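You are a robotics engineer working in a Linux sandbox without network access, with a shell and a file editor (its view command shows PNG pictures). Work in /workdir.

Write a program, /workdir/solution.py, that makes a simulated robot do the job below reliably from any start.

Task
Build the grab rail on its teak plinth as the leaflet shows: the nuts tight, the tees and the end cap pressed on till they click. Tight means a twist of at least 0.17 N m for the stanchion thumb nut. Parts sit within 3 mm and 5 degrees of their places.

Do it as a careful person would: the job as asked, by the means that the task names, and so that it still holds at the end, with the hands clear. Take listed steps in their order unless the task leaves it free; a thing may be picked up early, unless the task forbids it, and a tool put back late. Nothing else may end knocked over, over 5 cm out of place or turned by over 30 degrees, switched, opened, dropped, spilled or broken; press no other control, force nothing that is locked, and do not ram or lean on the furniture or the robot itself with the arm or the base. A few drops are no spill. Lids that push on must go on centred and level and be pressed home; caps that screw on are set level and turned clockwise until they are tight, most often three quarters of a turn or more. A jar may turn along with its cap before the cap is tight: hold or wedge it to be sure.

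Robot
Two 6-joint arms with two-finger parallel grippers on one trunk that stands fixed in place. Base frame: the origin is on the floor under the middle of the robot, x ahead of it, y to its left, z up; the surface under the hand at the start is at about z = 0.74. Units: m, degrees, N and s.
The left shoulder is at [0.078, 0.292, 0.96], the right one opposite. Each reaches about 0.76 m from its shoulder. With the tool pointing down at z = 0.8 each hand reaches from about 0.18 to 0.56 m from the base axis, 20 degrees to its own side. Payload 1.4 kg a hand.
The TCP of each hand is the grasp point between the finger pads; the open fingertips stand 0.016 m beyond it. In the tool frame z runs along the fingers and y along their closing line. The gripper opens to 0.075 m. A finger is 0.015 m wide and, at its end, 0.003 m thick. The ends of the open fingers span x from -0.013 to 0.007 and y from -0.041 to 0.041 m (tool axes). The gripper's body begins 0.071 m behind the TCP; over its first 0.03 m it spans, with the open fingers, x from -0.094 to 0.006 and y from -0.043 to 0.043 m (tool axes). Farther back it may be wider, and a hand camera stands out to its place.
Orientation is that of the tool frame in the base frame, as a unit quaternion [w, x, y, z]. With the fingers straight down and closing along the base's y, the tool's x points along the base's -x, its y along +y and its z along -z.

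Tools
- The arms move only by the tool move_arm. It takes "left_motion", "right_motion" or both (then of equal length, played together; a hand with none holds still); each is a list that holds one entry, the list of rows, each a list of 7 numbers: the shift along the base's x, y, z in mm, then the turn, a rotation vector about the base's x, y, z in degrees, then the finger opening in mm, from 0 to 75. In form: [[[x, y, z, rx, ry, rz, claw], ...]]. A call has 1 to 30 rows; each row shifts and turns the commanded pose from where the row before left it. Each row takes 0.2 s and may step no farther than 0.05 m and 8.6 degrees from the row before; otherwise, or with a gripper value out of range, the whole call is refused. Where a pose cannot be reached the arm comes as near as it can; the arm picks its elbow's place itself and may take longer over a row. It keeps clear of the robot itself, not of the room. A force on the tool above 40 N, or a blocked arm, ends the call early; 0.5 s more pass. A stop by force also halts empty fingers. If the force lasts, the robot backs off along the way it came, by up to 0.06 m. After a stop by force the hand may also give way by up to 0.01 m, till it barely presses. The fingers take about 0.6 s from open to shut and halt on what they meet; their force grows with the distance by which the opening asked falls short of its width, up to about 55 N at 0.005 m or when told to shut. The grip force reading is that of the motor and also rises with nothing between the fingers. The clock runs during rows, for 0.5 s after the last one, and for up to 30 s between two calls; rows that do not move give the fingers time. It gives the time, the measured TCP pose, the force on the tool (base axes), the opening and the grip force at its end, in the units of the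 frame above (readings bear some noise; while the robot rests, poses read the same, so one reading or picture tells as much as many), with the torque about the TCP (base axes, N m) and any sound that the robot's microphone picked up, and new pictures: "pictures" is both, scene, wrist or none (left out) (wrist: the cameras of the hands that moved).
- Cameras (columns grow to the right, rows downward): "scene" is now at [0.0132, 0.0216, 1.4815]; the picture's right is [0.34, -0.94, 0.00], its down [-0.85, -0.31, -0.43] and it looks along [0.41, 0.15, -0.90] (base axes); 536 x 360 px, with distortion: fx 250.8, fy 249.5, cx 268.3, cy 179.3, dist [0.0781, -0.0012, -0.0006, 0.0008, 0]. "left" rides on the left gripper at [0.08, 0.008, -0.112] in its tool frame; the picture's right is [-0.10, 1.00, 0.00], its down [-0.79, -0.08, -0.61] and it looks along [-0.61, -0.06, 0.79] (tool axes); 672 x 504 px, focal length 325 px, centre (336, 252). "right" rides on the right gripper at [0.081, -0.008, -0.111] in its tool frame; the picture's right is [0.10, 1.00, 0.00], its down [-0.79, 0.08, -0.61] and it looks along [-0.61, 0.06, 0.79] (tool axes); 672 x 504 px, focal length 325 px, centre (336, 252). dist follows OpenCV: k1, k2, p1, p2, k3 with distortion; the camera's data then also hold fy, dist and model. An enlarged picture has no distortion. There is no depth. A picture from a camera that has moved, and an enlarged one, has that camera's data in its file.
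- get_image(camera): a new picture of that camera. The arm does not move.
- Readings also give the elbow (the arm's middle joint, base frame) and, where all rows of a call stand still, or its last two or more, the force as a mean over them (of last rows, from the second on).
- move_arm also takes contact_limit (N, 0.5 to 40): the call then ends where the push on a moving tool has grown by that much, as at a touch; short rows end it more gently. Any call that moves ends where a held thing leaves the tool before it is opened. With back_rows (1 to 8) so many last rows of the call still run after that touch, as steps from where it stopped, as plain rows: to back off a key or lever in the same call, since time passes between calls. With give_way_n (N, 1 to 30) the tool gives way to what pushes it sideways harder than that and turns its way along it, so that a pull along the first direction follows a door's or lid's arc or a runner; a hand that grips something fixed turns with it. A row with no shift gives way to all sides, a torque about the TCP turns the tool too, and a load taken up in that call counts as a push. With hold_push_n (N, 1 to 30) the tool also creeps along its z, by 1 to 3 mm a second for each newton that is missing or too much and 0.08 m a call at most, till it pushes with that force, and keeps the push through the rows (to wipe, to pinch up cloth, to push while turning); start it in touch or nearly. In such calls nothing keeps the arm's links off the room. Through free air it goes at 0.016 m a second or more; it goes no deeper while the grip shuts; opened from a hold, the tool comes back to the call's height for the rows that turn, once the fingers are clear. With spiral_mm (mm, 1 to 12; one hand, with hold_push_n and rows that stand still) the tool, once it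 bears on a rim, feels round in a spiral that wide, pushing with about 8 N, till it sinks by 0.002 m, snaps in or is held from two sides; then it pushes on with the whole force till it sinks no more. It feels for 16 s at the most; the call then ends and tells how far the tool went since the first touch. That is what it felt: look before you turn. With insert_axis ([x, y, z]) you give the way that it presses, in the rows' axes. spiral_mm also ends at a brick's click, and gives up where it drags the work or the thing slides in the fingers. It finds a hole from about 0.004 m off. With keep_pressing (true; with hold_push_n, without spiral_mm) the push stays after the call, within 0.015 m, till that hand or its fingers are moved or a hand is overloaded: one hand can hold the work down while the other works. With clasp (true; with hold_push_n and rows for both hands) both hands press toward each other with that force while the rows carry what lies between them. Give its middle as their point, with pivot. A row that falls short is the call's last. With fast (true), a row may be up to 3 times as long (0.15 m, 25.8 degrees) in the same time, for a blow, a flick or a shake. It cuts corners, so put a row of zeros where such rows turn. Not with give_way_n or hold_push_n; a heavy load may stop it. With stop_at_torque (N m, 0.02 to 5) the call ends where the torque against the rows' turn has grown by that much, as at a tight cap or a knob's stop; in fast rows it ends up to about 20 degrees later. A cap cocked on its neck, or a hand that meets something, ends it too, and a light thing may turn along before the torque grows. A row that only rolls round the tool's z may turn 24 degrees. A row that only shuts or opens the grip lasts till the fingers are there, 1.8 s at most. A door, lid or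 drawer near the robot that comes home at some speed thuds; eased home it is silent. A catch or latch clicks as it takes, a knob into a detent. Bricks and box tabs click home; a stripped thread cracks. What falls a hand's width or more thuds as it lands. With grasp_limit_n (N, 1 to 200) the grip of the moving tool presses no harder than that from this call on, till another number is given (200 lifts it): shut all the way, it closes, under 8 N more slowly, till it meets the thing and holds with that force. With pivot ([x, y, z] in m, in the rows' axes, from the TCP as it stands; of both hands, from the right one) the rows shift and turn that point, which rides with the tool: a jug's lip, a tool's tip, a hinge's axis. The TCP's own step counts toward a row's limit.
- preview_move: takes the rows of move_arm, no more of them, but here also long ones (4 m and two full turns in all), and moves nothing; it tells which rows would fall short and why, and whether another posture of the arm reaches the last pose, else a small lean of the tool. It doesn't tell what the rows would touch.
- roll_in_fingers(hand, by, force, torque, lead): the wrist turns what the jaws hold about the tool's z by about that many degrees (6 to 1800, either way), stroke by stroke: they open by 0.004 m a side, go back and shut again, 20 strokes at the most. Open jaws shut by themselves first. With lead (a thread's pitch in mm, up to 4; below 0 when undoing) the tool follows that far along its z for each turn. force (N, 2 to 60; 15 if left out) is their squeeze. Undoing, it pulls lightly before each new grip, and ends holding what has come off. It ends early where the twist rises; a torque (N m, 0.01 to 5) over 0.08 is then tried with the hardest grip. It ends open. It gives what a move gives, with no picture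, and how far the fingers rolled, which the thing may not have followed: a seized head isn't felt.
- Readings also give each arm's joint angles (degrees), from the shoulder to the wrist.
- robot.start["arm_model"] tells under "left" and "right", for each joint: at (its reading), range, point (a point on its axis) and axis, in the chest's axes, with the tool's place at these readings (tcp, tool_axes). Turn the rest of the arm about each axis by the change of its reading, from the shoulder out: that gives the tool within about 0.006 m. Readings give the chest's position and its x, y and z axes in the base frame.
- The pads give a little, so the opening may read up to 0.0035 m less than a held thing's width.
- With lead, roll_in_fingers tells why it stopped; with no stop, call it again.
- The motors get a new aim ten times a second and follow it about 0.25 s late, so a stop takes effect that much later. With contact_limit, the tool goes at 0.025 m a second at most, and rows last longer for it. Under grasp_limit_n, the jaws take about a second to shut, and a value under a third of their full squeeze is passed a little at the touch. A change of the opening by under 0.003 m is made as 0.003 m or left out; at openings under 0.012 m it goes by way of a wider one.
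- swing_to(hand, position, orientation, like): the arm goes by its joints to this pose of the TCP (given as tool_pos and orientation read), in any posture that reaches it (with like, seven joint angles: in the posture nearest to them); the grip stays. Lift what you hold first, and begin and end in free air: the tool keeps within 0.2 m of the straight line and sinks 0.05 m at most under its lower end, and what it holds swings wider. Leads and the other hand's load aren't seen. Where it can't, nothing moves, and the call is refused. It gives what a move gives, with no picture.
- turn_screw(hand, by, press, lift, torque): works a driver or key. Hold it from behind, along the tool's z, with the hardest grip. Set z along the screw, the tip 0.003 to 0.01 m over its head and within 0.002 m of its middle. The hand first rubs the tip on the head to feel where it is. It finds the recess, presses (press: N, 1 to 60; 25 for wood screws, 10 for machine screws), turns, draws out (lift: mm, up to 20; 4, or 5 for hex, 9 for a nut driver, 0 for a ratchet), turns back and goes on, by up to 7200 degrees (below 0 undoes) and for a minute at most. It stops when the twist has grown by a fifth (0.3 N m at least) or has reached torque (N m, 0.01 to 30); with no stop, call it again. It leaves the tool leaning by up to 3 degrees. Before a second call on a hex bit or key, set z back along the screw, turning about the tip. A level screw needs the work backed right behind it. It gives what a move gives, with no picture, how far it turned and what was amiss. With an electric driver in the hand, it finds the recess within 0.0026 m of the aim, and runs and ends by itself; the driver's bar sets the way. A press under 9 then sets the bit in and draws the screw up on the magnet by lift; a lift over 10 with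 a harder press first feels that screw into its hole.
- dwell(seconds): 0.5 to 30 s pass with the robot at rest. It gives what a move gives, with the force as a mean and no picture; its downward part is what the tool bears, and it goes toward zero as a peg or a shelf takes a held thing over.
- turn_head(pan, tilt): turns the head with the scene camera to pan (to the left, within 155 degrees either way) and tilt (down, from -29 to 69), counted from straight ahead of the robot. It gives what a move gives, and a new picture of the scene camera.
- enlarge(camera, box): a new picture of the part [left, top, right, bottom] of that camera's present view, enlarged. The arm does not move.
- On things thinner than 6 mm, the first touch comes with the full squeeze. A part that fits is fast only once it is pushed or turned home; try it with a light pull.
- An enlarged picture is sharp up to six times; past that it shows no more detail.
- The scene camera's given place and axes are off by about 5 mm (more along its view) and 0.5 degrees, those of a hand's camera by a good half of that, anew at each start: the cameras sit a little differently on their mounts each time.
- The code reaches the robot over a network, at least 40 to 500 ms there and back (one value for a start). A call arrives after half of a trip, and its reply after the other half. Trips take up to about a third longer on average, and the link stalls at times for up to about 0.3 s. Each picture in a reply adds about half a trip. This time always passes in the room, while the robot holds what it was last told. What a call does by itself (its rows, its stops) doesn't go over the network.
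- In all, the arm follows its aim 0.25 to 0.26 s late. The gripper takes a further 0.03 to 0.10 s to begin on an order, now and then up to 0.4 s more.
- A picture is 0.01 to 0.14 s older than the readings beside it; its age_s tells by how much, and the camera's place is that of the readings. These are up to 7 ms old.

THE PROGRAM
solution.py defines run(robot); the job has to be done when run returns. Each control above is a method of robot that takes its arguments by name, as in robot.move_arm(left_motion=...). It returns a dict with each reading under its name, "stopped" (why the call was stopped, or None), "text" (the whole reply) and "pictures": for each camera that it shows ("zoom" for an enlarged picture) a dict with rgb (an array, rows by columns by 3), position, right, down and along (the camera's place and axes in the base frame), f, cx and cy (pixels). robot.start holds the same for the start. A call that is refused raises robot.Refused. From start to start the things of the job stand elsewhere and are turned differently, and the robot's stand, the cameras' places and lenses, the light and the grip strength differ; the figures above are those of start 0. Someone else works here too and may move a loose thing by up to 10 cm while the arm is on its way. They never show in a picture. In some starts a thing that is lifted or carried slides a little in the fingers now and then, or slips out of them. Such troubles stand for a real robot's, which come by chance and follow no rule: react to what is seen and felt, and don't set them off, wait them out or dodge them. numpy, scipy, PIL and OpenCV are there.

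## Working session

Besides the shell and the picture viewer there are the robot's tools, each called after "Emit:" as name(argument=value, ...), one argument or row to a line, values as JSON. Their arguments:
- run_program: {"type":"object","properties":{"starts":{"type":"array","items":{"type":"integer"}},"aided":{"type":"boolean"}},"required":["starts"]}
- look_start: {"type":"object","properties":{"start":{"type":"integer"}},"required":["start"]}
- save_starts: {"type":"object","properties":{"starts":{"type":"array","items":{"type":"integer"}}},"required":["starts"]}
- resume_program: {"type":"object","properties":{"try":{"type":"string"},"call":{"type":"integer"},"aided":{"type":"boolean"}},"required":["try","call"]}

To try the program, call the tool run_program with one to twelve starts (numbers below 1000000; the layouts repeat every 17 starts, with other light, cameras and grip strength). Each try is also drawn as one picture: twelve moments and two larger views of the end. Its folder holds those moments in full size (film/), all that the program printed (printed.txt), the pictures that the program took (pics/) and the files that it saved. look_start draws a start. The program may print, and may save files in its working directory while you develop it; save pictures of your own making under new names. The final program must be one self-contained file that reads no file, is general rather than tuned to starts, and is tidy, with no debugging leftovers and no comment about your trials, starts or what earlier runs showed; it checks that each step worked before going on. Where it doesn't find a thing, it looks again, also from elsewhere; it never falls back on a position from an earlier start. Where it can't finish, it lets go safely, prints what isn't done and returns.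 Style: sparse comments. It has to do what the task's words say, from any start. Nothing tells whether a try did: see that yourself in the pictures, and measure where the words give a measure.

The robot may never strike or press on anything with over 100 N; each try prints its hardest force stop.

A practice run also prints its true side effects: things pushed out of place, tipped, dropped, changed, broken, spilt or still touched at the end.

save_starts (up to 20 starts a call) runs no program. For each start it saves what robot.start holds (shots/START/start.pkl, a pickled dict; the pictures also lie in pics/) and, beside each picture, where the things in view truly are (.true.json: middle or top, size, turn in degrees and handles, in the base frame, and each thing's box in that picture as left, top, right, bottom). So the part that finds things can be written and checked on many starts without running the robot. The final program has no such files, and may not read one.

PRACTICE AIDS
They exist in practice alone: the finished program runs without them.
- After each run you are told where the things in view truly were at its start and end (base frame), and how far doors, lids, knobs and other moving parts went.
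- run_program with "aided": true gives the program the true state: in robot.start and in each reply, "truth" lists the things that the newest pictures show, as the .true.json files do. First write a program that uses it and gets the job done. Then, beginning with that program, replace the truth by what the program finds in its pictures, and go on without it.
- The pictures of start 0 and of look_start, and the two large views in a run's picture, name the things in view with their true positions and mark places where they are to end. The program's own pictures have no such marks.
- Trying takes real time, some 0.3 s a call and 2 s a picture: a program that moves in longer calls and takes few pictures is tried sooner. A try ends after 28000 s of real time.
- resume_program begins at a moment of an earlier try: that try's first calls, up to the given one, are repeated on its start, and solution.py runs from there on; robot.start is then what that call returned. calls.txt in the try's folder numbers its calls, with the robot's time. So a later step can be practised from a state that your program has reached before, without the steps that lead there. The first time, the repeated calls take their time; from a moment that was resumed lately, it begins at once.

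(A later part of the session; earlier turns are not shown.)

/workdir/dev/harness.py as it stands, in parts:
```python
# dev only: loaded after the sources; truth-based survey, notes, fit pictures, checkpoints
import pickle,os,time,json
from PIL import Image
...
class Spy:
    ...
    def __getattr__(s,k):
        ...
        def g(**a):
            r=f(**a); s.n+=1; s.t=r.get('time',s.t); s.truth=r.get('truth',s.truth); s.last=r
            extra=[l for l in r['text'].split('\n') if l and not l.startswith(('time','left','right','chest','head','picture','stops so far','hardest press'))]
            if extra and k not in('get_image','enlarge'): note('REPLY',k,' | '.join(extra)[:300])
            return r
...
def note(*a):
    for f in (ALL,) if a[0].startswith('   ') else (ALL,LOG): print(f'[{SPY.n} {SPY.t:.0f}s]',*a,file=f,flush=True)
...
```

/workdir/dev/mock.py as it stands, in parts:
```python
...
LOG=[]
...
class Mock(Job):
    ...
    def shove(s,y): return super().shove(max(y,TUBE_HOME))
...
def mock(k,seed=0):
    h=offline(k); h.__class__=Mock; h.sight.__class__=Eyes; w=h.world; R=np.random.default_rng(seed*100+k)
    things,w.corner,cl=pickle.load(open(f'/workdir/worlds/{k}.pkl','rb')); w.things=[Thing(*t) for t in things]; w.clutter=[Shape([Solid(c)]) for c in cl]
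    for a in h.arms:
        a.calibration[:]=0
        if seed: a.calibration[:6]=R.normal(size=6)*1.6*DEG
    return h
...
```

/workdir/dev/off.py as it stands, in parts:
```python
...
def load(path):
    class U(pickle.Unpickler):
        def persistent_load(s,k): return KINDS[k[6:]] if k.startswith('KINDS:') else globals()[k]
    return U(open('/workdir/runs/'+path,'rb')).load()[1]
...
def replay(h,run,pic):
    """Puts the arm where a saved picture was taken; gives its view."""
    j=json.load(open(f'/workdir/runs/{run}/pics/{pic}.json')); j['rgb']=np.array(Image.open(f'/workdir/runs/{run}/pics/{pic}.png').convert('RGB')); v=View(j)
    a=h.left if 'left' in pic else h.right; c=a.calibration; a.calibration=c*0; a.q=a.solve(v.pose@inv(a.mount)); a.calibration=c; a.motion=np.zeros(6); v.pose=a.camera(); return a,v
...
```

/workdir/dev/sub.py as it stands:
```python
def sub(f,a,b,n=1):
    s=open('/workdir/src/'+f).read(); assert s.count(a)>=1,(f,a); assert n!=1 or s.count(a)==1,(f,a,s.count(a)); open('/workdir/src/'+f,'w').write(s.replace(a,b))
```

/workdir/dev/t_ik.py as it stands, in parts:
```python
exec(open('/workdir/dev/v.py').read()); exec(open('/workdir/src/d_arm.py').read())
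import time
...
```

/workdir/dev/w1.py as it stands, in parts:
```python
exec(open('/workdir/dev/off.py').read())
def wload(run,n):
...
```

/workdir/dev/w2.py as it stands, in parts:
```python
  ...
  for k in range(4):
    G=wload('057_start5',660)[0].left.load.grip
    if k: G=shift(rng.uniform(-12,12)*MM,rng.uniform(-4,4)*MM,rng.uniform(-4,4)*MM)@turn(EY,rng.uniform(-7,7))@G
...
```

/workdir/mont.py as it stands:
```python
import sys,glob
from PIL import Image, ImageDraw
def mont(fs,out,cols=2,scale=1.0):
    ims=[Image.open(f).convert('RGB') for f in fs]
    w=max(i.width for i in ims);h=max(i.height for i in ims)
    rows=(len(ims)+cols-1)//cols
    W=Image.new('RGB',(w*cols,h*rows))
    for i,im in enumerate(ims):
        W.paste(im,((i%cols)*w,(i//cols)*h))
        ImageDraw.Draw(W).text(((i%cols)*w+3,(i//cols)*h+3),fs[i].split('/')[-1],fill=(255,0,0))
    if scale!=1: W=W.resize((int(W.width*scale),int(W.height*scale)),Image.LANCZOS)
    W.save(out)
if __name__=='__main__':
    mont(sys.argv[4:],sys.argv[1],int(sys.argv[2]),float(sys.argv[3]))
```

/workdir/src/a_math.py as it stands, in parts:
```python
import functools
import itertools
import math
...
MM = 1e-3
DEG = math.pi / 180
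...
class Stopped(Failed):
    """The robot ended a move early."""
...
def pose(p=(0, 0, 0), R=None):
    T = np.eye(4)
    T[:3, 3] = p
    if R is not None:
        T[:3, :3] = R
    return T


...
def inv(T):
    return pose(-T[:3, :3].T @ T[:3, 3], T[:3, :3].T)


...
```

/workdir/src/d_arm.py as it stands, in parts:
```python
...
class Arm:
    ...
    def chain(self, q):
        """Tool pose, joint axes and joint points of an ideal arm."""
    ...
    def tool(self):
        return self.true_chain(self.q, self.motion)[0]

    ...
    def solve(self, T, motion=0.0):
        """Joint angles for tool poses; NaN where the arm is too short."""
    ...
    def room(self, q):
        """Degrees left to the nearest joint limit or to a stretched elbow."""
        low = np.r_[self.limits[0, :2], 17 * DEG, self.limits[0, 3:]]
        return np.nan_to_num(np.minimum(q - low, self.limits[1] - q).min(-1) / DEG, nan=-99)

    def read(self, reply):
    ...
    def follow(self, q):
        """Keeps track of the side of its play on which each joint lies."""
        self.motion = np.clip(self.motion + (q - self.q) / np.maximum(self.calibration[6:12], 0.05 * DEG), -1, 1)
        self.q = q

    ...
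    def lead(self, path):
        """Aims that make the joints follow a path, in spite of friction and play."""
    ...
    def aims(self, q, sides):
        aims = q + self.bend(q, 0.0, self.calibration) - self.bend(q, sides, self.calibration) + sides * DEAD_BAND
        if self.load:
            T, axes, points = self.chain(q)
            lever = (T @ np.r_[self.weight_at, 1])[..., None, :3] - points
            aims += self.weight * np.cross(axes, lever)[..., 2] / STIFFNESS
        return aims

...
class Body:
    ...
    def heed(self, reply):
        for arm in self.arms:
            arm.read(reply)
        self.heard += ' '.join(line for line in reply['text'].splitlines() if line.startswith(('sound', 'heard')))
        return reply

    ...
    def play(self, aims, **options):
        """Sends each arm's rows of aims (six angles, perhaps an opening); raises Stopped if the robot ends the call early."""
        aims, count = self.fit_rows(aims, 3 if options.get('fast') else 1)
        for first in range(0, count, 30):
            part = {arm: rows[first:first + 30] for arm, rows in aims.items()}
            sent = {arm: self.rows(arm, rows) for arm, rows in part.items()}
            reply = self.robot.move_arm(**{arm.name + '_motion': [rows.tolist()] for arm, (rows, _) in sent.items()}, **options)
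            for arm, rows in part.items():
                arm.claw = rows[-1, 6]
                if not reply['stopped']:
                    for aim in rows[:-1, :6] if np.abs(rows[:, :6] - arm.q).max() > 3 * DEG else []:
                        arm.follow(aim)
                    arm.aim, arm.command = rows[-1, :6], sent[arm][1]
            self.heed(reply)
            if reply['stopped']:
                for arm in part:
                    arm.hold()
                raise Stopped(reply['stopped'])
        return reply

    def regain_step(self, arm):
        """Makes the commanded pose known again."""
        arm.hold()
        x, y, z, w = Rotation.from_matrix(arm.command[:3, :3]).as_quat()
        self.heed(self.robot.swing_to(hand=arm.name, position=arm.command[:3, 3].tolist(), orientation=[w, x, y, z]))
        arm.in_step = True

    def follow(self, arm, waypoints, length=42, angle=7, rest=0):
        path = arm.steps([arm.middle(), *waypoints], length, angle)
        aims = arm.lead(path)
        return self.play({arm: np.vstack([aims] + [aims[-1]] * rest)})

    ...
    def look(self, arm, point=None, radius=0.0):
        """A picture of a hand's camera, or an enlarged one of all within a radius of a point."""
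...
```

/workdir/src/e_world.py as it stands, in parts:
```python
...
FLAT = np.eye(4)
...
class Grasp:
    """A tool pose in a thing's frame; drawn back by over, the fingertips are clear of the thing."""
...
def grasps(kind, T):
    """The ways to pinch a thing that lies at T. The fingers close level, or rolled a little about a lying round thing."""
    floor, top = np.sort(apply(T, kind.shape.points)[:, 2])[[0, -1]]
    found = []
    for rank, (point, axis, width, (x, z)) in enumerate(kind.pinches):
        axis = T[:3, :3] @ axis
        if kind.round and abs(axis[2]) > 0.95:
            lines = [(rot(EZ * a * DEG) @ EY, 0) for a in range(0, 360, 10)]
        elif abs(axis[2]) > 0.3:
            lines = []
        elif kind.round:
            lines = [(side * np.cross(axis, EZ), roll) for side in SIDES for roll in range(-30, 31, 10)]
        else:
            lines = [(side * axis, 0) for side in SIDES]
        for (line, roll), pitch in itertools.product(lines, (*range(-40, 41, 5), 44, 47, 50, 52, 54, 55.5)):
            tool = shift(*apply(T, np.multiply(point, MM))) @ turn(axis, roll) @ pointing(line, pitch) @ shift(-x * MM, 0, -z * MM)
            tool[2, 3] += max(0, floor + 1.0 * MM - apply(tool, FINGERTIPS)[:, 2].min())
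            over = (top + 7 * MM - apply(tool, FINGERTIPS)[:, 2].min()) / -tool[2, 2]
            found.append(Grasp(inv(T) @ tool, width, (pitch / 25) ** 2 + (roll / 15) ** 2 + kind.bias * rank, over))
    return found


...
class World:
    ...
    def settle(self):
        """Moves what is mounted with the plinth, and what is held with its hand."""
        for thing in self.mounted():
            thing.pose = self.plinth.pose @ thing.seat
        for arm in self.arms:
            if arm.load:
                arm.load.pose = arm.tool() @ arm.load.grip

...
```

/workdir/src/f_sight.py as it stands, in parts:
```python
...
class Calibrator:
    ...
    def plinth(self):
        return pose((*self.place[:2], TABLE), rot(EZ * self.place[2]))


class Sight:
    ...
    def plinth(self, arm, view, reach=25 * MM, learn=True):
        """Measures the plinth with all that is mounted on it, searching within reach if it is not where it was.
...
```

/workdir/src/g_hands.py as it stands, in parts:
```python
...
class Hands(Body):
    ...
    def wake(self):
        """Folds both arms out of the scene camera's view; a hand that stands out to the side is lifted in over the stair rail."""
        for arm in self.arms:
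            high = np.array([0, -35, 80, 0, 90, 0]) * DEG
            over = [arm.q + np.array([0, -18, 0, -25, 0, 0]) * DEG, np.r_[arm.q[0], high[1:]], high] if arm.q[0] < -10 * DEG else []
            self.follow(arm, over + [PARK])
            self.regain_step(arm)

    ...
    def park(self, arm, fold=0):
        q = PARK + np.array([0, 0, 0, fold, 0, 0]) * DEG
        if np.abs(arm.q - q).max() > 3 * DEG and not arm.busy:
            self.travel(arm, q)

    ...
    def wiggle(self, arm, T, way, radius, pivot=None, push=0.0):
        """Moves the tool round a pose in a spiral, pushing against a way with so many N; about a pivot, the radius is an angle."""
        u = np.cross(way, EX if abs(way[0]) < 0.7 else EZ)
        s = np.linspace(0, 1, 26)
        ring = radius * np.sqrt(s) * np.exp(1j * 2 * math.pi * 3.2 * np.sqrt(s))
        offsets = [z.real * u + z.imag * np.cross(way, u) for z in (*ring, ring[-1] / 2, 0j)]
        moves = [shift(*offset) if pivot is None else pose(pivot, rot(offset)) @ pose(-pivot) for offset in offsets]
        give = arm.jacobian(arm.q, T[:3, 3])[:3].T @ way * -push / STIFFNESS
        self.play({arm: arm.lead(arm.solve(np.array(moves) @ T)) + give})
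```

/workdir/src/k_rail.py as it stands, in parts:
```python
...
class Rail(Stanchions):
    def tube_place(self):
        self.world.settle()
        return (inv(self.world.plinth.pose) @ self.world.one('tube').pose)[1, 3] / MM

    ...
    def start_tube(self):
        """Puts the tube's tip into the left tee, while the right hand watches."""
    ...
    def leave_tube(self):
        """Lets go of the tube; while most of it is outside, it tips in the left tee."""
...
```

```bash
cd /workdir && cat > /tmp/a.py <<'E'
exec(open('/workdir/dev/off.py').read())
np.set_printoptions(precision=1,suppress=True,linewidth=200)
h=load('052_start5/ck_12.pkl'); h.world.settle()
for a in h.arms: a.weight_at=np.zeros(3)
for run,pic in (('058_start5','793_left'),):
    a,v=replay(h,run,pic); T=inv(h.world.plinth.pose)@a.tool(); print(a.q/DEG,T[:3,3]/MM,T[:3,2].round(3)*100,T[:3,0].round(3)*100)
import glob
print(sorted(glob.glob('/workdir/runs/057_start5/pics/*left.png'))[-3:])
for f in sorted(glob.glob('/workdir/runs/057_start5/pics/*left.png'))[-3:]:
    a,v=replay(h,'057_start5',f.split('/')[-1][:-4]); T=inv(h.world.plinth.pose)@a.tool(); print(a.q/DEG,T[:3,3]/MM,T[:3,2].round(3)*100,T[:3,0].round(3)*100)
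print(h.left.limits/DEG)
E
python3 /tmp/a.py; grep -E "^\[(77[0-9]) " runs/057_start5/all.txt | cut -c1-190; sed -n '771,779p' runs/057_start5/calls.txt; python3 mont.py pics/m.png 2 1 runs/058_start5/fits/0734.jpg runs/058_start5/fits/0735.jpg
```

```text
[ -17.4   34.1   83.2   65.7   92.3 -109. ] [ 10.  327.7 143.8] [   0.8    2.6 -100. ] [ -0.6 100.    2.6]
['/workdir/runs/057_start5/pics/832_left.png', '/workdir/runs/057_start5/pics/874_left.png', '/workdir/runs/057_start5/pics/882_left.png']
[ -18.9   32.8   81.    69.6   92.  -110.2] [  2.9 335.3 161.9] [   0.3    1.8 -100. ] [ -1.  100.    1.8]
[-10.   28.6  86.   69.8  90.5  78.6] [  3.5 177.9 168.4] [  -0.4   -0.8 -100. ] [   0.7 -100.     0.8]
[-10.5  29.1  86.4  69.   90.7  78.3] [  3.5 181.8 163.3] [  -0.5   -0.6 -100. ] [   1.2 -100.     0.6]
[[-148.  -88.    2.  -88.    2. -118.]
 [ 173.  118.  175.   88.  178.  118.]]
[771 1417s] retake [-0. 10.  3.] [ 0. -0. -1.] [-0.  1. -0.] 166.4960040191416
[774 1437s]    fit plinth share 0.40 n 44 [ 1.5 -0.8  0.1] [ 0.1 -0.1  0.3]
[774 1437s]    fit plinth share 0.49 n 51 [ 2.4  6.5 -1.9] [-0.3  0.  -0.1]
[774 1437s]    fit tube share 0.14 n 10 [-0.1  0.  -0. ] [-0.  -0.  -0.1]
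[774 1437s]    fit tube share 0.44 n 30 [-0.   0.2 -0. ] [-0.   0.   0.1]
[774 1437s]    fit tube share 0.22 n 15 [ 0.2 -0.  -0. ] [-0.  -0.  -0.1]
[774 1437s]    fit tube share 0.11 n 7 [-0.1 -0.2  0. ] [0.  0.  0.2]
[774 1437s]    fit tube share 0.07 n 4 [-0. -0. -0.] [-0.   0.   0.1]
[774 1437s]    fit tube share 0.17 n 11 [ 0.1  0.7 -0. ] [-0.   0.   0.3]
[774 1437s]    fit tube share 0.47 n 30 [-0.  -0.5 -0. ] [-0.   0.   0.1]
[774 1437s]    fit tube share 0.23 n 15 [ 0.3  0.  -0. ] [-0.  -0.  -0.2]
[774 1437s]    fit tube share 0.12 n 8 [-0.1 -0.3  0. ] [0.  0.  0.2]
[774 1437s]    fit tube share 0.08 n 5 [-0.  0. -0.] [-0.   0.   0.1]
[774 1437s]    fit tube share 0.18 n 13 [-0.1  0.4 -0. ] [-0. -0.  0.]
[774 1437s]    fit tube share 0.50 n 35 [ 0.1 -0.1 -0. ] [-0.   0.   0.2]
[774 1437s]    fit tube share 0.21 n 15 [ 0.2 -0.1  0. ] [ 0.  -0.  -0.2]
[774 1437s]    fit tube share 0.09 n 6 [-0.1  0.2 -0. ] [-0.   0.   0.2]
[774 1437s]    fit tube share 0.08 n 6 [-0.1 -0.4  0. ] [0.  0.  0.3]
[774 1437s]    fit share 0.24 n 16 [ 0.2 -0.  -0. ] [-0.  -0.  -0.3]
[774 1437s]    fit share 0.41 n 27 [ 0.3  0.4 -0. ] [-0.  -0.  -0.1]
[774 1437s]    fit share 0.19 n 12 [ 0.3 -0.  -0. ] [-0.  -0.  -0.4]
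[774 1437s]    fit share 0.18 n 12 [ 0.1  0.3 -0. ] [-0.  -0.  -0.1]
[774 1437s]    fit share 0.20 n 13 [-0.3 -0.1  0. ] [0.  0.  0.5]
[774 1437s]    fit share 0.24 n 16 [ 0.1 -0.1  0. ] [ 0.  -0.  -0.4]
[774 1437s]    fit share 0.37 n 24 [ 0.3  0.3 -0. ] [-0.  -0.  -0.1]
[774 1437s]    fit share 0.21 n 13 [ 0.2  0.8 -0. ] [-0.  -0.  -0.4]
[774 1437s]    fit share 0.19 n 13 [ 0.  -0.3  0. ] [ 0.  -0.  -0.2]
[774 1437s]    fit share 0.17 n 11 [-0.2 -0.2  0. ] [0.  0.  0.2]
[774 1437s]    fit share 0.24 n 17 [ 0.4 -0.1  0. ] [ 0.  -0.  -0.2]
[774 1437s]    fit share 0.45 n 32 [ 0.2 -0.1  0. ] [ 0.  -0.  -0.2]
[774 1437s]    fit share 0.13 n 9 [-0.2  0.4 -0. ] [-0.   0.   0.1]
[774 1437s]    fit share 0.19 n 13 [ 0.1 -0.2  0. ] [ 0.  -0.  -0.1]
[774 1437s]    fit share 0.19 n 14 [-0.3  0.3 -0. ] [-0.   0.   0.5]
[774 1437s]    fit share 0.36 n 24 [ 0.6 -0.3  0. ] [ 0.  -0.  -0.5]
[774 1437s]    fit share 0.28 n 19 [-0.2  0.1  0. ] [0.  0.  0.1]
[774 1437s]    fit share 0.12 n 8 [ 0.1 -0.  -0. ] [-0.  -0.  -0.2]
[774 1437s]    fit share 0.23 n 16 [-0.2 -0.  -0. ] [-0.   0.   0.1]
[774 1437s]    fit share 0.18 n 12 [-0.1  0.   0. ] [0.  0.  0.3]
[774 1437s]    fit share 0.38 n 24 [ 0.6 -0.2  0. ] [ 0.  -0.  -0.4]
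[774 1437s]    fit share 0.28 n 18 [-0.1 -0.2  0. ] [0.  0.  0.1]
[774 1437s]    fit share 0.19 n 12 [ 0.1  0.7 -0. ] [-0.  -0.  -0.4]
[774 1437s]    fit share 0.23 n 15 [-0.1 -0.1 -0. ] [-0.   0.   0.1]
[774 1437s]    fit share 0.18 n 11 [-0.1  0.   0. ] [0.  0.  0.1]
[774 1437s]    fit share 0.37 n 26 [ 0.6 -0.3  0. ] [ 0.  -0.  -0.5]
[774 1437s]    fit share 0.28 n 20 [-0.2 -0.1  0. ] [0.  0.  0.1]
[774 1437s]    fit share 0.15 n 10 [ 0.2  0.4 -0. ] [-0.   0.   0.2]
[774 1437s]    fit share 0.21 n 15 [-0.1  0.3 -0. ] [-0.   0.   0.1]
[774 1437s]    fit share 0.18 n 13 [-0.  -0.5  0. ] [0.  0.  0.3]
[775 1443s]    run 1 [-0.1  0.6 -2.3] [ -18.   16.  -92. -126.  -63.  -42.]
[776 1445s]    run 2 [ 1.2  0.  -0.8] [ -7. -17.   7. -32.  -3. -11.]
[779 1450s] shove 311 313.9 [ 1.1  2.4 -4.1  1.  -0.  -0.1] [ 3.6  2.4 -1.4] [-0.6 -1.5 -0.2]
771 1417.3 s move_arm
772 1431.7 s move_arm
773 1436.9 s move_arm
774 1437.0 s get_image
775 1443.0 s move_arm
776 1445.2 s move_arm
777 1447.5 s move_arm
778 1448.5 s move_arm
779 1450.5 s move_arm
```

View /workdir/pics/m.png

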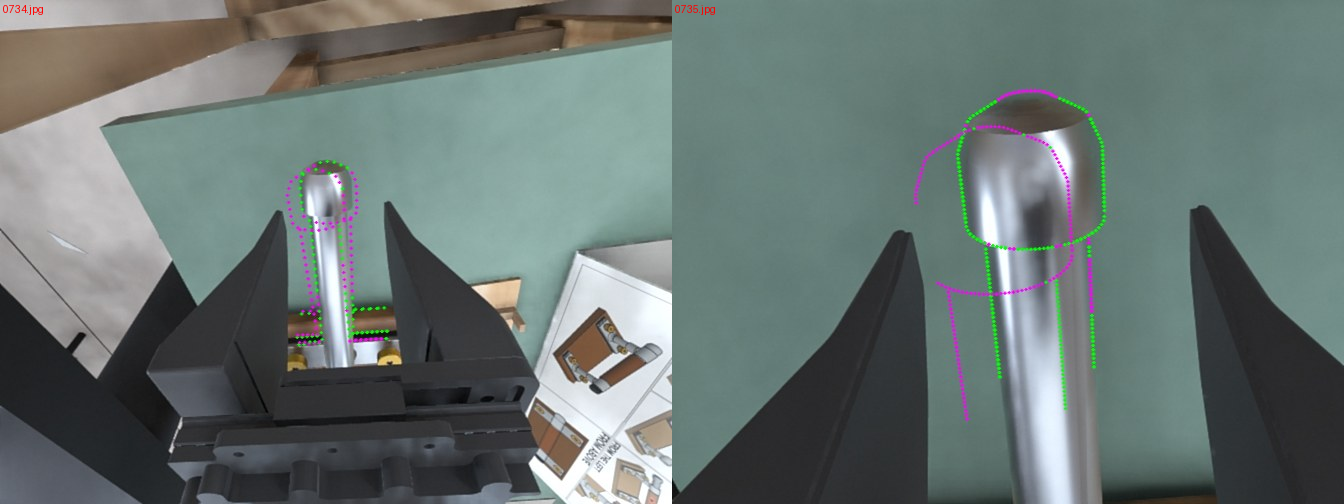

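```bash
cd /workdir && cat > /tmp/a.py <<'E'
import glob,numpy as np
np.set_printoptions(precision=2,suppress=True,linewidth=200)
R=[]
for f in sorted(glob.glob('/workdir/runs/0[3-5]*/lag.txt')):
    for i,l in enumerate(open(f)):
        p=l.split()
        if len(p)!=21: continue
        v=np.array(p[3:],float); R.append(v[12:])
        if np.abs(v[12:]).max()>1.9: print(f.split('/')[-2],i,p[:3],v[:6].round(0),v[12:])
R=np.array(R); print(len(R),np.percentile(R,[0.5,5,50,95,99.5],axis=0))
E
python3 /tmp/a.py; grep -h REPLY runs/05[2-8]*/notes.txt | sed 's/^\[[^]]*\]//' | cut -c1-110 | sed 's/[0-9.]\+/N/g' | sort | uniq -c | sort -rn | head -20
```

```text
041_start1 6 ['r', '-', '2'] [ 36.  74.  35.  51.  82. -52.] [ 0.06 -0.49  1.94 -1.4  -0.25  0.39]
046_start1 1 ['r', '-', '2'] [  5.  19. 133.  -4.  90.   3.] [-0.38  0.06  0.42 -1.9  -0.69 -0.27]
049_start8 40 ['l', 'tee', '1'] [-33.  24. 157. -51.  45. -33.] [ 0.08  4.55 -0.62 -0.93  0.18  0.16]
049_start8 43 ['l', 'tee', '1'] [-34.  24. 157. -50.  45. -33.] [ 0.77  4.43 -0.84 -0.99  0.29  0.13]
049_start8 69 ['r', '-', '1'] [ 41.  60.  54.  49.  86. -49.] [ 0.18  1.96 -2.88  0.97  0.26  0.65]
049_start8 70 ['r', '-', '2'] [ 41.  60.  52.  50.  86. -48.] [ 0.2   2.37 -2.98  1.62  0.48  0.72]
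049_start8 71 ['r', '-', '3'] [ 42.  67.  47.  48.  87. -48.] [ 0.07  1.97 -2.51  1.46  0.2   0.72]
052_start5 33 ['l', '-', '1'] [56. 70. 41. 64. 91.  6.] [ 0.36 -1.01  2.67 -2.41  1.14  0.61]
052_start5 37 ['l', 'nut', '3'] [32. 58. 57. 59. 90.  1.] [ 0.26 -0.45  1.94 -1.47  0.85  0.63]
052_start5 43 ['r', '-', '1'] [28. 72. 35. 59. 91. -4.] [ 0.22 -0.62  2.48 -1.91  0.26  0.42]
052_start5 61 ['r', '-', '1'] [ 25.  58.  62.  62.  92. -82.] [-0.29 -0.59  2.02 -1.11 -0.62  0.57]
052_start5 62 ['r', '-', '2'] [ 25.  58.  62.  61.  91. -82.] [-0.23 -0.82  2.71 -1.35 -0.28  0.62]
052_start5 63 ['r', 'tee', '1'] [26. 58. 69. 55. 91. -6.] [-0.01 -1.54  3.66 -2.44  0.34  0.78]
052_start5 83 ['l', 'tube', '1'] [-23.  20. 114.  28.  91.  67.] [ 0.65 -2.37  0.35 -1.34  0.81  0.74]
052_start5 84 ['l', 'tube', '1'] [-21.  19. 115.  28.  92.  69.] [ 0.73 -2.46  0.64 -1.44  0.73  0.72]
052_start5 85 ['l', 'tube', '2'] [-21.  19. 115.  27.  93.  69.] [ 0.49 -2.42  0.53 -1.58  0.56  0.57]
052_start5 86 ['l', 'tube', '1'] [-22.  20. 114.  27.  92.  69.] [ 0.67 -2.42  0.69 -1.42  0.84  0.83]
052_start5 87 ['l', 'tube', '1'] [-22.  20. 114.  28.  91.  68.] [ 0.62 -2.21  0.55 -1.45  0.86  0.89]
052_start5 88 ['l', 'tube', '2'] [-21.  20. 114.  28.  91.  68.] [ 0.46 -2.48  0.79 -1.63  0.67  0.61]
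052_start5 89 ['l', 'tube', '3'] [-21.  18. 116.  27.  93.  69.] [ 0.47 -2.29  0.51 -1.53  0.78  0.58]
057_start5 6 ['l', 'tube', '1'] [-22.  20. 113.  29.  91.  67.] [ 0.57 -2.49  0.58 -1.34  0.71  0.68]
057_start5 7 ['l', 'tube', '1'] [-21.  20. 114.  29.  92.  68.] [ 0.55 -2.45  0.62 -1.68  0.68  0.7 ]
057_start5 8 ['l', 'tube', '2'] [-21.  19. 115.  28.  92.  69.] [ 0.65 -2.31  0.4  -1.16  0.73  0.58]
057_start5 9 ['l', 'tube', '3'] [-21.  18. 115.  28.  93.  69.] [ 0.66 -2.4   0.57 -1.49  0.96  0.83]
057_start5 10 ['l', 'tube', '4'] [-21.  20. 115.  28.  93.  69.] [ 0.69 -2.39  0.34 -1.4   0.8   0.63]
057_start5 11 ['l', 'tube', '1'] [-21.  21. 113.  28.  92.  69.] [ 0.74 -2.52  0.63 -1.28  0.88  0.65]
057_start5 12 ['l', 'tube', '1'] [-21.  20. 114.  28.  93.  69.] [ 0.48 -2.35  0.63 -1.42  0.66  0.56]
057_start5 13 ['l', 'tube', '2'] [-21.  19. 115.  28.  93.  69.] [ 0.31 -2.19  0.4  -1.42  0.54  0.3 ]
057_start5 14 ['l', 'tube', '3'] [-21.  19. 115.  28.  93.  68.] [ 0.66 -1.95  0.35 -1.41  0.87  0.82]
057_start5 15 ['l', 'tube', '4'] [-21.  19. 115.  27.  95.  70.] [ 0.73 -2.32  0.18 -1.16  1.01  0.85]
057_start5 16 ['l', 'tube', '1'] [-22.  19. 114.  28.  93.  68.] [ 0.59 -2.46  0.58 -1.27  0.65  0.56]
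057_start5 17 ['l', 'tube', '1'] [-19.  19. 116.  27.  96.  72.] [ 1.07 -2.17  0.44 -1.1   0.21  1.11]
057_start5 18 ['l', 'tube', '2'] [-19.  18. 115.  28.  93.  69.] [ 1.11 -1.97  0.53 -1.29  0.13  1.38]
057_start5 19 ['l', 'tube', '3'] [-19.  18. 116.  28.  95.  71.] [ 1.23 -2.12  0.54 -1.31  0.2   1.46]
057_start5 20 ['l', 'tube', '4'] [-18.  17. 117.  28.  95.  72.] [ 0.87 -2.4   0.47 -1.12  0.72  1.11]
058_start5 5 ['l', 'tube', '1'] [-23.  21. 113.  29.  90.  67.] [ 0.62 -2.5   0.57 -1.6   0.68  0.81]
058_start5 14 ['l', '-', '1'] [ -19.   41.   84.   61.   88. -112.] [ 0.01 -3.41  1.09  2.95 -0.23 -0.22]
058_start5 15 ['l', '-', '2'] [ -19.   37.   86.   62.   88. -113.] [ 0.18 -2.76  0.12  3.69 -0.22  0.17]
434 [[-0.41 -2.52 -2.39 -1.91 -0.82 -0.51]
 [-0.25 -2.13 -0.86 -1.42 -0.17 -0.3 ]
 [ 0.28  0.46  0.26 -0.34  0.54  0.38]
 [ 0.62  1.06  1.1   0.54  1.13  0.75]
 [ 1.04  2.3   2.64  1.59  1.34  1.11]]
      5  REPLY move_arm stopped in row N (left hand): the torque grew by the amount asked; the commanded pose is now 
      3  REPLY move_arm stopped in row N (right hand): the force on the tool changed by as much as was asked; the comm
      3  REPLY move_arm stopped in row N (right hand): the force on the tool changed by as much as was asked; the com
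      3  REPLY move_arm heard: snap
      1  REPLY move_arm stopped in row N (right hand): the torque grew by the amount asked; the commanded pose is now
      1  REPLY move_arm stopped in row N (left hand): the torque grew by the amount asked; the commanded pose is now t
      1  REPLY move_arm heard: thud | stopped in row N (left hand): the held thing left the tool; the commanded pose i
```

```bash
cd /workdir && cat > solution.py <<'E'
import glob,traceback
for _f in sorted(glob.glob('/workdir/src/*.py'))+['/workdir/dev/harness.py']: exec(compile(open(_f).read(),_f,'exec'))
np.set_printoptions(precision=2)
def run(robot):
    global SPY
    SPY=robot=Spy(robot); h=Job(robot); h.wake(); a,b=h.left,h.right
    def show(k): print(k,'cmd->is',gap(a.command,a.chain(a.q)[0])/UNITS,'aim-q',(a.aim-a.q)/DEG,'F',a.force,'t',robot.t); print('    ',[l for l in robot.last['text'].split('\n') if not l.startswith(('left_','right_','time','chest','head pan'))])
    A=np.array([-20,20,100,45,90,68])*DEG; B=np.array([-18.9,28,84,69,90,-110])*DEG
    h.follow(a,[np.array([0,0,100,45,90,68])*DEG,A],rest=1); show('A')
    print(robot.last['text']); print(robot.last.keys())
    print(robot.preview_move(left_motion=[[[0,0,0,0,0,0,75]]])['text'])
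    h.follow(a,[B],rest=1); show('B')
    h.follow(a,[A],rest=1); show('A')
    # past the limit of joint 4 and back
    C=np.array([0,10,84,86,90,0])*DEG
    h.follow(a,[C],rest=1); show('C')
    h.follow(a,[C+np.array([0,0,0,6,0,0])*DEG,C],rest=1,angle=2); show('over and back in one call')
    h.follow(a,[C+np.array([0,0,0,6,0,0])*DEG],rest=1,angle=2); show('over')
    print(robot.preview_move(left_motion=[[[0,0,0,0,0,0,75]]])['text'])
    h.follow(a,[C],rest=1,angle=2); show('back')
    h.regain_step(a)
    D=np.array([15,40,30,50,90,0])*DEG
    h.follow(a,[D],rest=1); show('D')
    for e in (20,14,8,4,30):
        D[2]=e*DEG; h.follow(a,[D],rest=1); show('elbow %d'%e)
E
```

```text
(no output)
```

Emit:
run_program(
  starts=[5],
  aided=true,
)

```text
start 5: the program ran to its end; ended at 47 s after 21 calls; force stops 0; side effects: none; picture: runs/060_start5/film.png
truly, at the start (base frame, m): teak plinth middle [0.416, 0.147, 0.763], turned -92.0 degrees; stanchion pad middle [0.372, 0.343, 0.744], turned -85.0 degrees; rail stanchion middle [0.418, 0.409, 0.773], turned -92.0 degrees; stanchion pad middle [0.394, -0.058, 0.744], turned -96.0 degrees; rail stanchion middle [0.362, -0.162, 0.773], turned -108.0 degrees; leather grip middle [0.595, 0.199, 0.769], turned -177.0 degrees; grab rail tube middle [0.536, 0.205, 0.764], turned -177.0 degrees; tee fitting middle [0.535, 0.419, 0.755], turned 106.0 degrees; tee fitting middle [0.504, -0.145, 0.755], turned 104.0 degrees; stanchion thumb nut middle [0.6, 0.457, 0.747], turned -71.0 degrees; stanchion thumb nut middle [0.584, -0.238, 0.747], turned 161.0 degrees; stanchion thumb nut middle [0.609, -0.067, 0.747], turned 150.0 degrees; rail end cap middle [0.621, -0.001, 0.753], turned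 -137.0 degrees; teal vinyl pleat middle [0.34, -0.318, 0.756], turned 0.0 degrees; blue vinyl bolster middle [0.425, -0.318, 0.759], turned 0.0 degrees; white vinyl pleat middle [0.51, -0.318, 0.756], turned 0.0 degrees
truly, at the end (base frame, m): teak plinth middle [0.416, 0.147, 0.763], turned -92.0 degrees; stanchion pad middle [0.372, 0.343, 0.744], turned -85.0 degrees; rail stanchion middle [0.418, 0.409, 0.773], turned -92.0 degrees; stanchion pad middle [0.394, -0.058, 0.744], turned -96.0 degrees; rail stanchion middle [0.362, -0.162, 0.773], turned -108.0 degrees; leather grip middle [0.595, 0.199, 0.769], turned -177.0 degrees; grab rail tube middle [0.536, 0.205, 0.764], turned -177.0 degrees; tee fitting middle [0.535, 0.419, 0.755], turned 106.0 degrees; tee fitting middle [0.504, -0.145, 0.755], turned 104.0 degrees; stanchion thumb nut middle [0.653, 0.401, 0.747], turned 117.0 degrees; stanchion thumb nut middle [0.6, 0.457, 0.747], turned -71.0 degrees; stanchion thumb nut middle [0.584, -0.238, 0.747], turned 161.0 degrees; stanchion thumb nut middle [0.609, -0.067, 0.747], turned 150.0 degrees; rail end cap middle [0.621, -0.001, 0.753], turned -137.0 degrees; grab rail leaflet middle [0.761, 0.12, 0.873], turned -89.0 degrees; tube rest middle [0.566, 0.198, 0.755], turned -87.0 degrees
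40.0]"]
A cmd->is [-0.36 -0.65 -2.95 -0.06  0.82 -0.64] aim-q [-0.13 -0.78  0.55 -0.56 -0.09  0.56] F [ 2.6 -0.2  0.7] t 30.1
     ["left joints allow a turn about the tool's z of: [190.0, -40.0]"]
C cmd->is [ 0.14  1.42 -5.56 -0.43  0.76  0.62] aim-q [ 0.57 -0.52 -0.79  0.54  0.44 -0.05] F [ 1.5  0.8 -2.2] t 33.7
     ["left joints allow a turn about the tool's z of: [120.0, -120.0]"]
over and back in one call cmd->is [-11.28   0.36   3.24   0.54   1.46  -0.81] aim-q [-0.34  1.08 -0.81 -1.74 -0.56  0.47] F [2.2 0.3 1.8] t 34.7
     ['left hand out of reach, approached as far as the arm can: row 2 (row 2: joint 4 at its end (1 is at the shoulder); short by 0.007 m and 3.0 degrees)', "left joints allow a turn about the tool's z of: [120.0, -120.0]"]
over cmd->is [14.45  0.36 -3.87 -0.55 -5.29  1.06] aim-q [ 0.54  1.61 -1.49  5.17  0.56 -0.49] F [3.5 0.6 1.4] t 35.5
     ['left hand out of reach, approached as far as the arm can: row 1 (row 1: joint 4 at its end (1 is at the shoulder); short by 0.015 m and 4.0 degrees)', "left joints allow a turn about the tool's z of: [120.0, -120.0]"]
every row is in reach
back cmd->is [12.31 -1.14 -1.17 -0.22 -4.63  0.36] aim-q [-0.05  1.57 -1.51  4.56  0.24 -0.42] F [ 1.  -0.3  2. ] t 36.6
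     ["left joints allow a turn about the tool's z of: [120.0, -120.0]"]
D cmd->is [-4.16  4.05  8.29 -0.53 -0.27  0.05] aim-q [ 0.46  0.94  0.21 -0.76  0.58 -0.19] F [-1.2  1.2  1. ] t 40.0
     ["left joints allow a turn about the tool's z of: [120.0, -120.0]"]
elbow 20 cmd->is [ 0.27 -0.51 -7.87  0.39  0.68 -0.27] aim-q [-0.01  2.62 -6.51  3.13  0.17  0.29] F [ 3.2 -0.4  2.5] t 41.2
     ["left joints allow a turn about the tool's z of: [120.0, -110.0]"]
elbow 14 cmd->is [ 2.05  2.13 -3.98 -0.26  0.4  -0.13] aim-q [ 0.47  2.88 -6.64  3.44  0.67 -0.19] F [ 2.4 -0.2  1.8] t 42.4
     ["left joints allow a turn about the tool's z of: [110.0, -120.0]"]
elbow 8 cmd->is [-1.43  1.43  9.47 -0.16 -1.45 -0.27] aim-q [ 0.22  4.68 -8.42  5.18  0.46  0.27] F [-3.3  0.6 -0.9] t 43.7
     ["left joints allow a turn about the tool's z of: [110.0, -110.0]"]
elbow 4 cmd->is [ 1.13  1.51  3.25 -0.44 -0.46 -0.06] aim-q [ 0.33  1.25 -2.45  1.76  0.41 -0.28] F [2.6 0.3 3.7] t 44.9
     ["left joints allow a turn about the tool's z of: [110.0, -110.0]"]
elbow 30 cmd->is [-2.48 -2.37 -5.69  0.67  2.   -0.52] aim-q [ -0.27 -12.8   25.72 -15.02   0.14   0.25] F [11.6 -4.  13.2] t 46.7
     ["left joints allow a turn about the tool's z of: [120.0, -120.0]"]
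```

```bash
cd /workdir && cat dev/mock.py dev/mk.sh dev/n.sh dev/t.sh dev/build.py dev/sub.py; cat dev/v.py | head -20
```

```text
# offline planning test of the whole job: python3 dev/mock.py [-v] [-r seed] layouts...
exec(open('/workdir/dev/off.py').read())
import traceback
VERB='-v' in sys.argv
DEAD_BAND=DEAD_BAND*1e-3; KINDS['tube'].weight=0
LOG=[]
def note(*a):
    if a[0] in('retake','window'): LOG.append(a[0]+' '+' '.join(str(np.round(x,1)) if isinstance(x,np.ndarray) else str(x) for x in a[1:]))
def note_trouble(h,step,e):
    tb=traceback.extract_tb(e.__traceback__)
    print('   TROUBLE',step.__name__,type(e).__name__,e,'@','>'.join(f.name for f in tb[1:]),tb[-1].lineno,flush=True); globals()['TB']=e.__traceback__
def checkpoint(h,k): pass
def nut_truth(n): pass
class Eyes(Sight):
    def plinth(s,arm,view,reach=0,learn=True): s.world.settle(); s.calibrator.views[arm]=s.calibrator.views.get(arm,0)+1; return True
    def loose(s,*a): return True
    def fingers(s,*a): pass
    def seated(s,view,thing,*a): return thing.seat
    def held(s,*a): s.world.settle(); return True
    def watched(s,*a): s.world.settle(); return True
    def in_tees(s,*a): return True
    def grip_offset(s,v): s.n=getattr(s,'n',0)+1; return -2.5 if s.n==1 else 0
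class Mock(Job):
    rows_n=0; low=(99,)
    def play(s,aims,**o):
        for arm,rows in aims.items():
            if arm.room(rows[:,:6]).min()<-1: print('   LIMIT',arm.name,traceback.extract_stack()[-3].name,traceback.extract_stack()[-2].name)
            arm.q=rows[-1,:6].copy(); arm.aim=arm.q.copy(); arm.in_step=True
            if rows.shape[1]>6: arm.claw=rows[-1,6]
            if arm.claw>0: arm.width=arm.claw
        s.rows_n+=max(map(len,aims.values()))+3
    def regain_step(s,arm): arm.in_step=True
    def look(s,arm): return None
    def set_claw(s,arm,opening,squeeze=200):
        arm.claw=opening; f=sys._getframe(1).f_locals
        arm.width=opening or (f['best'].width if 'best' in f else f['grasp'].width if 'grasp' in f else 6)
    def survey(s):
        for a in s.arms: s.park(a)
    def inspect(s): s.park(s.right)
    def press(s,*a):
        for arm,T in a[0].items(): assert not np.isnan(s.strain(arm,T,a[1][arm])).any()
        return True
    def pick(s,arm,thing,grasp):
        T=thing.pose@grasp.tool
        LOG.append('pick %s %s lean %.0f q %s'%(thing.name,arm.name,math.degrees(math.acos(min(1,-T[2,2]))),np.round(arm.solve(T)/DEG)))
        super().pick(arm,thing,grasp)
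    def put_down(s,arm,place):
        LOG.append('RELAY %s %s'%(arm.load.name,np.round(place[:3,3]/MM))); super().put_down(arm,place)
    def screw(s,stud):
        nut=s.at_seat('nut',shift(*stud)); arm,pitch,first,last=s.stroke_window(nut); note('window',arm.name,pitch,first-last)
        s.park(s.other(arm)); arm.claw=36
        s.travel(arm,arm.solve(shift(z=25*MM)@s.nut_tool(nut,first,pitch))); s.run_up(arm,shift(z=14*MM)@s.nut_tool(nut,first,pitch),-EZ)
        nut.seat=shift(*stud[:2],PLATE_TOP*MM); s.advance(arm,s.nut_tool(nut,last,pitch)); s.withdraw(arm); s.rows_n+=600*90/(first-last)
    def shove(s,y): return super().shove(max(y,TUBE_HOME))
    def drag(s,goals):
        w=s.world; super().drag(goals)
        push=apply(goals[0],PLINTH.points)[:,0].max()-apply(w.one('rest').pose,REST.points)[:,0].min()
        for n in('rest','tube','grip'): w.one(n).pose[0,3]+=max(0,push)
    def attempt(s,step,*what,tries=6): return super().attempt(step,*what,tries=1)
    def give_up(s): s.failed=True
def mock(k,seed=0):
    h=offline(k); h.__class__=Mock; h.sight.__class__=Eyes; w=h.world; R=np.random.default_rng(seed*100+k)
    things,w.corner,cl=pickle.load(open(f'/workdir/worlds/{k}.pkl','rb')); w.things=[Thing(*t) for t in things]; w.clutter=[Shape([Solid(c)]) for c in cl]
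    for a in h.arms:
        a.calibration[:]=0
        if seed: a.calibration[:6]=R.normal(size=6)*1.6*DEG
    return h
if __name__=='__main__':
    args=[a for a in sys.argv[1:] if a!='-v']; seed=first=0
    while args and args[0][0]=='-':
        if args[0]=='-r': seed=int(args[1])
        if args[0]=='-f': first=int(args[1])
        args=args[2:]
    for k in map(int,args or range(17)):
        h=mock(k,seed); LOG.clear(); t=time.process_time(); w=h.world
        print('LAYOUT',k,np.round(w.plinth.pose[:2,3]/MM),'corner',np.round(w.corner/MM),{n:len(w.all(n)) for n,l in LOOKS.items() if len(w.all(n))!=l[0]} or '',flush=True)
        h.build(first)
        print('   cpu %.0f s, %.0f s of rows;'%(time.process_time()-t,h.rows_n*.2),'; '.join(l for l in LOG if VERB or l.startswith('RELAY')).replace('; ','\n      ' if VERB else '; '),flush=True)
#!/bin/bash
cd /workdir; export OMP_NUM_THREADS=1; (python3 dev/mock.py "$@" 0 1 2 3 4 5 6 7 8 > /tmp/m1.txt 2>&1 & python3 dev/mock.py "$@" 9 10 11 12 13 14 15 16 > /tmp/m2.txt 2>&1; wait); cat /tmp/m1.txt /tmp/m2.txt | grep -v 'is built' | sed -E 's/RELAY //g; s/\. +/ /g; s/\.\]/]/g; s/ corner.*//' | paste -sd' ' | sed 's/LAYOUT/\n/g' | cut -c1-260
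#!/bin/bash
# compact notes: dev/n.sh RUN [from] [to]
sed -E 's/ ?\|? ?hardest press of base[^|]*//; s/ ?\|? ?stops so far[^|]*//; s/; the commanded pose[^@]*//' /workdir/runs/$1/notes.txt | grep -vE 'REPLY [a-z_]+ *$|\] stroke ' | awk -v a=${2:-0} -v b=${3:-99999} '{n=substr($1,2)+0; if(n>=a&&n<=b) print}' | cut -c1-${W:-200}
#!/bin/bash
# troubles only
for r in "$@"; do echo "== $r"; W=${W:-210} /workdir/dev/n.sh $r | grep -E 'TROUBLE|REPLY|RESULT' | grep -vE 'torque grew|heard: snap$'; done
# builds the final program: python3 dev/build.py [out]
import glob,re,sys,ast
src=''.join(open(f).read() for f in sorted(glob.glob('/workdir/src/*.py')))
lines=[l for l in src.split('\n') if not re.match(r'\s*(if [^:]+: )?(note|lag_log|checkpoint|note_trouble)\(',l)]
src='\n'.join(lines)
src=re.sub(r'except Exception as trouble:\n(\s+if done ==)',r'except Exception:\n\1',src)
ast.parse(src)
assert not re.search(r'\b(note|nut_truth|truth|checkpoint|SPY)\b',src)
open(sys.argv[1] if sys.argv[1:] else '/workdir/solution.py','w').write(src)
print(len(lines),'lines, longest',max(map(len,lines)))
def sub(f,a,b,n=1):
    s=open('/workdir/src/'+f).read(); assert s.count(a)>=1,(f,a); assert n!=1 or s.count(a)==1,(f,a,s.count(a)); open('/workdir/src/'+f,'w').write(s.replace(a,b))
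import sys,pickle,json,glob,time
for _f in sorted(glob.glob('/workdir/src/*.py')): exec(compile(open(_f).read(),_f,'exec'))
from PIL import Image
np.set_printoptions(precision=2,suppress=True,linewidth=220)
def draw(fit,s=1,im=None):
    v=fit.view
    if im is None: im=cv2.resize(v.rgb.astype(np.uint8),None,fx=s,fy=s,interpolation=cv2.INTER_CUBIC)
    uv=v.project(apply(fit.seen,fit.points)); e=fit.errors(fit.x)
    for p,nn,ee,ww in zip(uv,fit.normals,e,fit.weight):
        a=(p+.5)*s-.5; ok=ww>.3 and abs(ee)<2*fit.scale
        cv2.circle(im,tuple((a*16).astype(int)),16,(0,255,0) if ok else (255,0,255),-1,cv2.LINE_AA,4)
    return im
def sheet(ims,cols,out='/workdir/pics/m.png',scale=1):
    h=max(i.shape[0] for i in ims);w=max(i.shape[1] for i in ims);rows=(len(ims)+cols-1)//cols
    W=np.zeros((h*rows,w*cols,3),np.uint8)
    for i,im in enumerate(ims): W[i//cols*h:i//cols*h+im.shape[0],i%cols*w:i%cols*w+im.shape[1]]=im
    if scale!=1: W=cv2.resize(W,None,fx=scale,fy=scale,interpolation=cv2.INTER_AREA)
    Image.fromarray(W).save(out)
def plot(series,w=300,h=220,lines=True,title=''):
    im=np.full((h,w,3),255,np.uint8); S=[(np.arange(len(s)),np.asarray(s)) if not isinstance(s,tuple) else s for s in series]
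```

```bash
cd /workdir && python3 - <<'E'
exec(open('/workdir/dev/sub.py').read())
sub('d_arm.py',"""                raise Stopped(reply['stopped'])
        return reply
""","""                raise Stopped(reply['stopped'])
            for arm in part:
                # A row that falls short changes the commanded pose.
                if f'{arm.name} hand out of reach' in reply['text']:
                    self.regain_step(arm)
""")
sub('d_arm.py',"""        self.heed(self.robot.swing_to(hand=arm.name, position=arm.command[:3, 3].tolist(), orientation=[w, x, y, z]))
        arm.in_step = True
""","""        with contextlib.suppress(self.robot.Refused):
            self.heed(self.robot.swing_to(hand=arm.name, position=arm.command[:3, 3].tolist(), orientation=[w, x, y, z]))
            arm.in_step = True
""")
sub('d_arm.py',"        return self.play({arm: np.vstack([aims] + [aims[-1]] * rest)})","        self.play({arm: np.vstack([aims] + [aims[-1]] * rest)})")
sub('a_math.py',"import functools\n","import contextlib\nimport functools\n")
sub('g_hands.py',"arm.lead(arm.solve(np.array(moves) @ T)) + give})","arm.lead(arm.solve(np.array(moves) @ T)) + arm.lag + give})")
sub('e_world.py',"""            found.append(Grasp(inv(T) @ tool, width, (pitch / 25) ** 2 + (roll / 15) ** 2 + kind.bias * rank, over))""",
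"""            # With its camera behind it, a hand can push the tube farther.
            ahead = kind.name == 'tube' and tool[:3, 0] @ axis < 0
            found.append(Grasp(inv(T) @ tool, width, (pitch / 25) ** 2 + (roll / 15) ** 2 + kind.bias * rank + 8 * ahead, over))""")
s=open('dev/harness.py').read()
s=s.replace("not l.startswith(('time','left','right','chest',","not l.startswith(('time','left_','right_','left joints allow','right joints allow','chest',")
s=s.replace("if extra and k not in('get_image','enlarge'): note('REPLY',k,' | '.join(extra)[:300])","if extra and k not in('get_image','enlarge'): note('REPLY',k,' | '.join(extra)[:300],'@',[f.name for f in traceback.extract_stack()[-6:-2]] if 'reach' in r['text'] else '')")
s=s.replace("import pickle,os,time,json","import pickle,os,time,json,traceback")
open('dev/harness.py','w').write(s)
s=open('dev/mock.py').read()
s=s.replace("    def look(s,arm): return None\n","    def look(s,*a): return type('V',(),dict(pose=FLAT))()\n")
s=s.replace("        for a in s.arms: s.park(a)\n","        for a in s.arms: s.park(a)\n        s.plinth_from_head=s.world.plinth.middle\n")
s=s.replace("    def shove(s,y): return super().shove(max(y,TUBE_HOME))\n","    def shove(s,y): return super().shove(max(y,TUBE_HOME))\n    def leave_tube(s): LOG.append('RELAY let go at %.0f'%s.tube_place()); super().leave_tube()\n    def start_tube(s): super().start_tube(); LOG.append('RELAY tube y %.0f x %.1f q6 %.0f room %.0f'%(inv(s.left.load.grip)[1,3]/MM,s.left.load.grip[0,1],s.left.q[5]/DEG,s.left.room(s.left.q)))\n")
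open('dev/mock.py','w').write(s)
E
time dev/mk.sh
```

```text
 0 [345 135]    TROUBLE begin AttributeError 'Mock' object has no attribute 'plinth_from_head' @ begin 19 Stopped at finding the parts: 'Mock' object has no attribute 'plinth_from_head' Not done: finding the parts, making room, the left pad, the right pad, the
 1 [354 27]    TROUBLE begin AttributeError 'Mock' object has no attribute 'plinth_from_head' @ begin 19 Stopped at finding the parts: 'Mock' object has no attribute 'plinth_from_head' Not done: finding the parts, making room, the left pad, the right pad, the 
 2 [250 110]    TROUBLE begin AttributeError 'Mock' object has no attribute 'plinth_from_head' @ begin 19 Stopped at finding the parts: 'Mock' object has no attribute 'plinth_from_head' Not done: finding the parts, making room, the left pad, the right pad, the
 3 [330 88]    TROUBLE begin AttributeError 'Mock' object has no attribute 'plinth_from_head' @ begin 19 Stopped at finding the parts: 'Mock' object has no attribute 'plinth_from_head' Not done: finding the parts, making room, the left pad, the right pad, the 
 4 [240 115]    TROUBLE begin AttributeError 'Mock' object has no attribute 'plinth_from_head' @ begin 19 Stopped at finding the parts: 'Mock' object has no attribute 'plinth_from_head' Not done: finding the parts, making room, the left pad, the right pad, the
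 5 [419 148]    TROUBLE begin AttributeError 'Mock' object has no attribute 'plinth_from_head' @ begin 19 Stopped at finding the parts: 'Mock' object has no attribute 'plinth_from_head' Not done: finding the parts, making room, the left pad, the right pad, the
 6 [289 63]    TROUBLE begin AttributeError 'Mock' object has no attribute 'plinth_from_head' @ begin 19 Stopped at finding the parts: 'Mock' object has no attribute 'plinth_from_head' Not done: finding the parts, making room, the left pad, the right pad, the 
 7 [429 29]    TROUBLE begin AttributeError 'Mock' object has no attribute 'plinth_from_head' @ begin 19 Stopped at finding the parts: 'Mock' object has no attribute 'plinth_from_head' Not done: finding the parts, making room, the left pad, the right pad, the 
 8 [318 82]    TROUBLE begin AttributeError 'Mock' object has no attribute 'plinth_from_head' @ begin 19 Stopped at finding the parts: 'Mock' object has no attribute 'plinth_from_head' Not done: finding the parts, making room, the left pad, the right pad, the 
 9 [257 72]    TROUBLE begin AttributeError 'Mock' object has no attribute 'plinth_from_head' @ begin 19 Stopped at finding the parts: 'Mock' object has no attribute 'plinth_from_head' Not done: finding the parts, making room, the left pad, the right pad, the 
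 10 [391 131]    TROUBLE begin AttributeError 'Mock' object has no attribute 'plinth_from_head' @ begin 19 Stopped at finding the parts: 'Mock' object has no attribute 'plinth_from_head' Not done: finding the parts, making room, the left pad, the right pad, th
 11 [217 117]    TROUBLE begin AttributeError 'Mock' object has no attribute 'plinth_from_head' @ begin 19 Stopped at finding the parts: 'Mock' object has no attribute 'plinth_from_head' Not done: finding the parts, making room, the left pad, the right pad, th
 12 [382 49]    TROUBLE begin AttributeError 'Mock' object has no attribute 'plinth_from_head' @ begin 19 Stopped at finding the parts: 'Mock' object has no attribute 'plinth_from_head' Not done: finding the parts, making room, the left pad, the right pad, the
 13 [237 88]    TROUBLE begin AttributeError 'Mock' object has no attribute 'plinth_from_head' @ begin 19 Stopped at finding the parts: 'Mock' object has no attribute 'plinth_from_head' Not done: finding the parts, making room, the left pad, the right pad, the
 14 [355 139]    TROUBLE begin AttributeError 'Mock' object has no attribute 'plinth_from_head' @ begin 19 Stopped at finding the parts: 'Mock' object has no attribute 'plinth_from_head' Not done: finding the parts, making room, the left pad, the right pad, th
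 15 [409 135]    TROUBLE begin AttributeError 'Mock' object has no attribute 'plinth_from_head' @ begin 19 Stopped at finding the parts: 'Mock' object has no attribute 'plinth_from_head' Not done: finding the parts, making room, the left pad, the right pad, th
 16 [322 -28]    TROUBLE begin AttributeError 'Mock' object has no attribute 'plinth_from_head' @ begin 19 Stopped at finding the parts: 'Mock' object has no attribute 'plinth_from_head' Not done: finding the parts, making room, the left pad, the right pad, th
real	0m2.607s
user	0m4.856s
sys	0m0.118s
```

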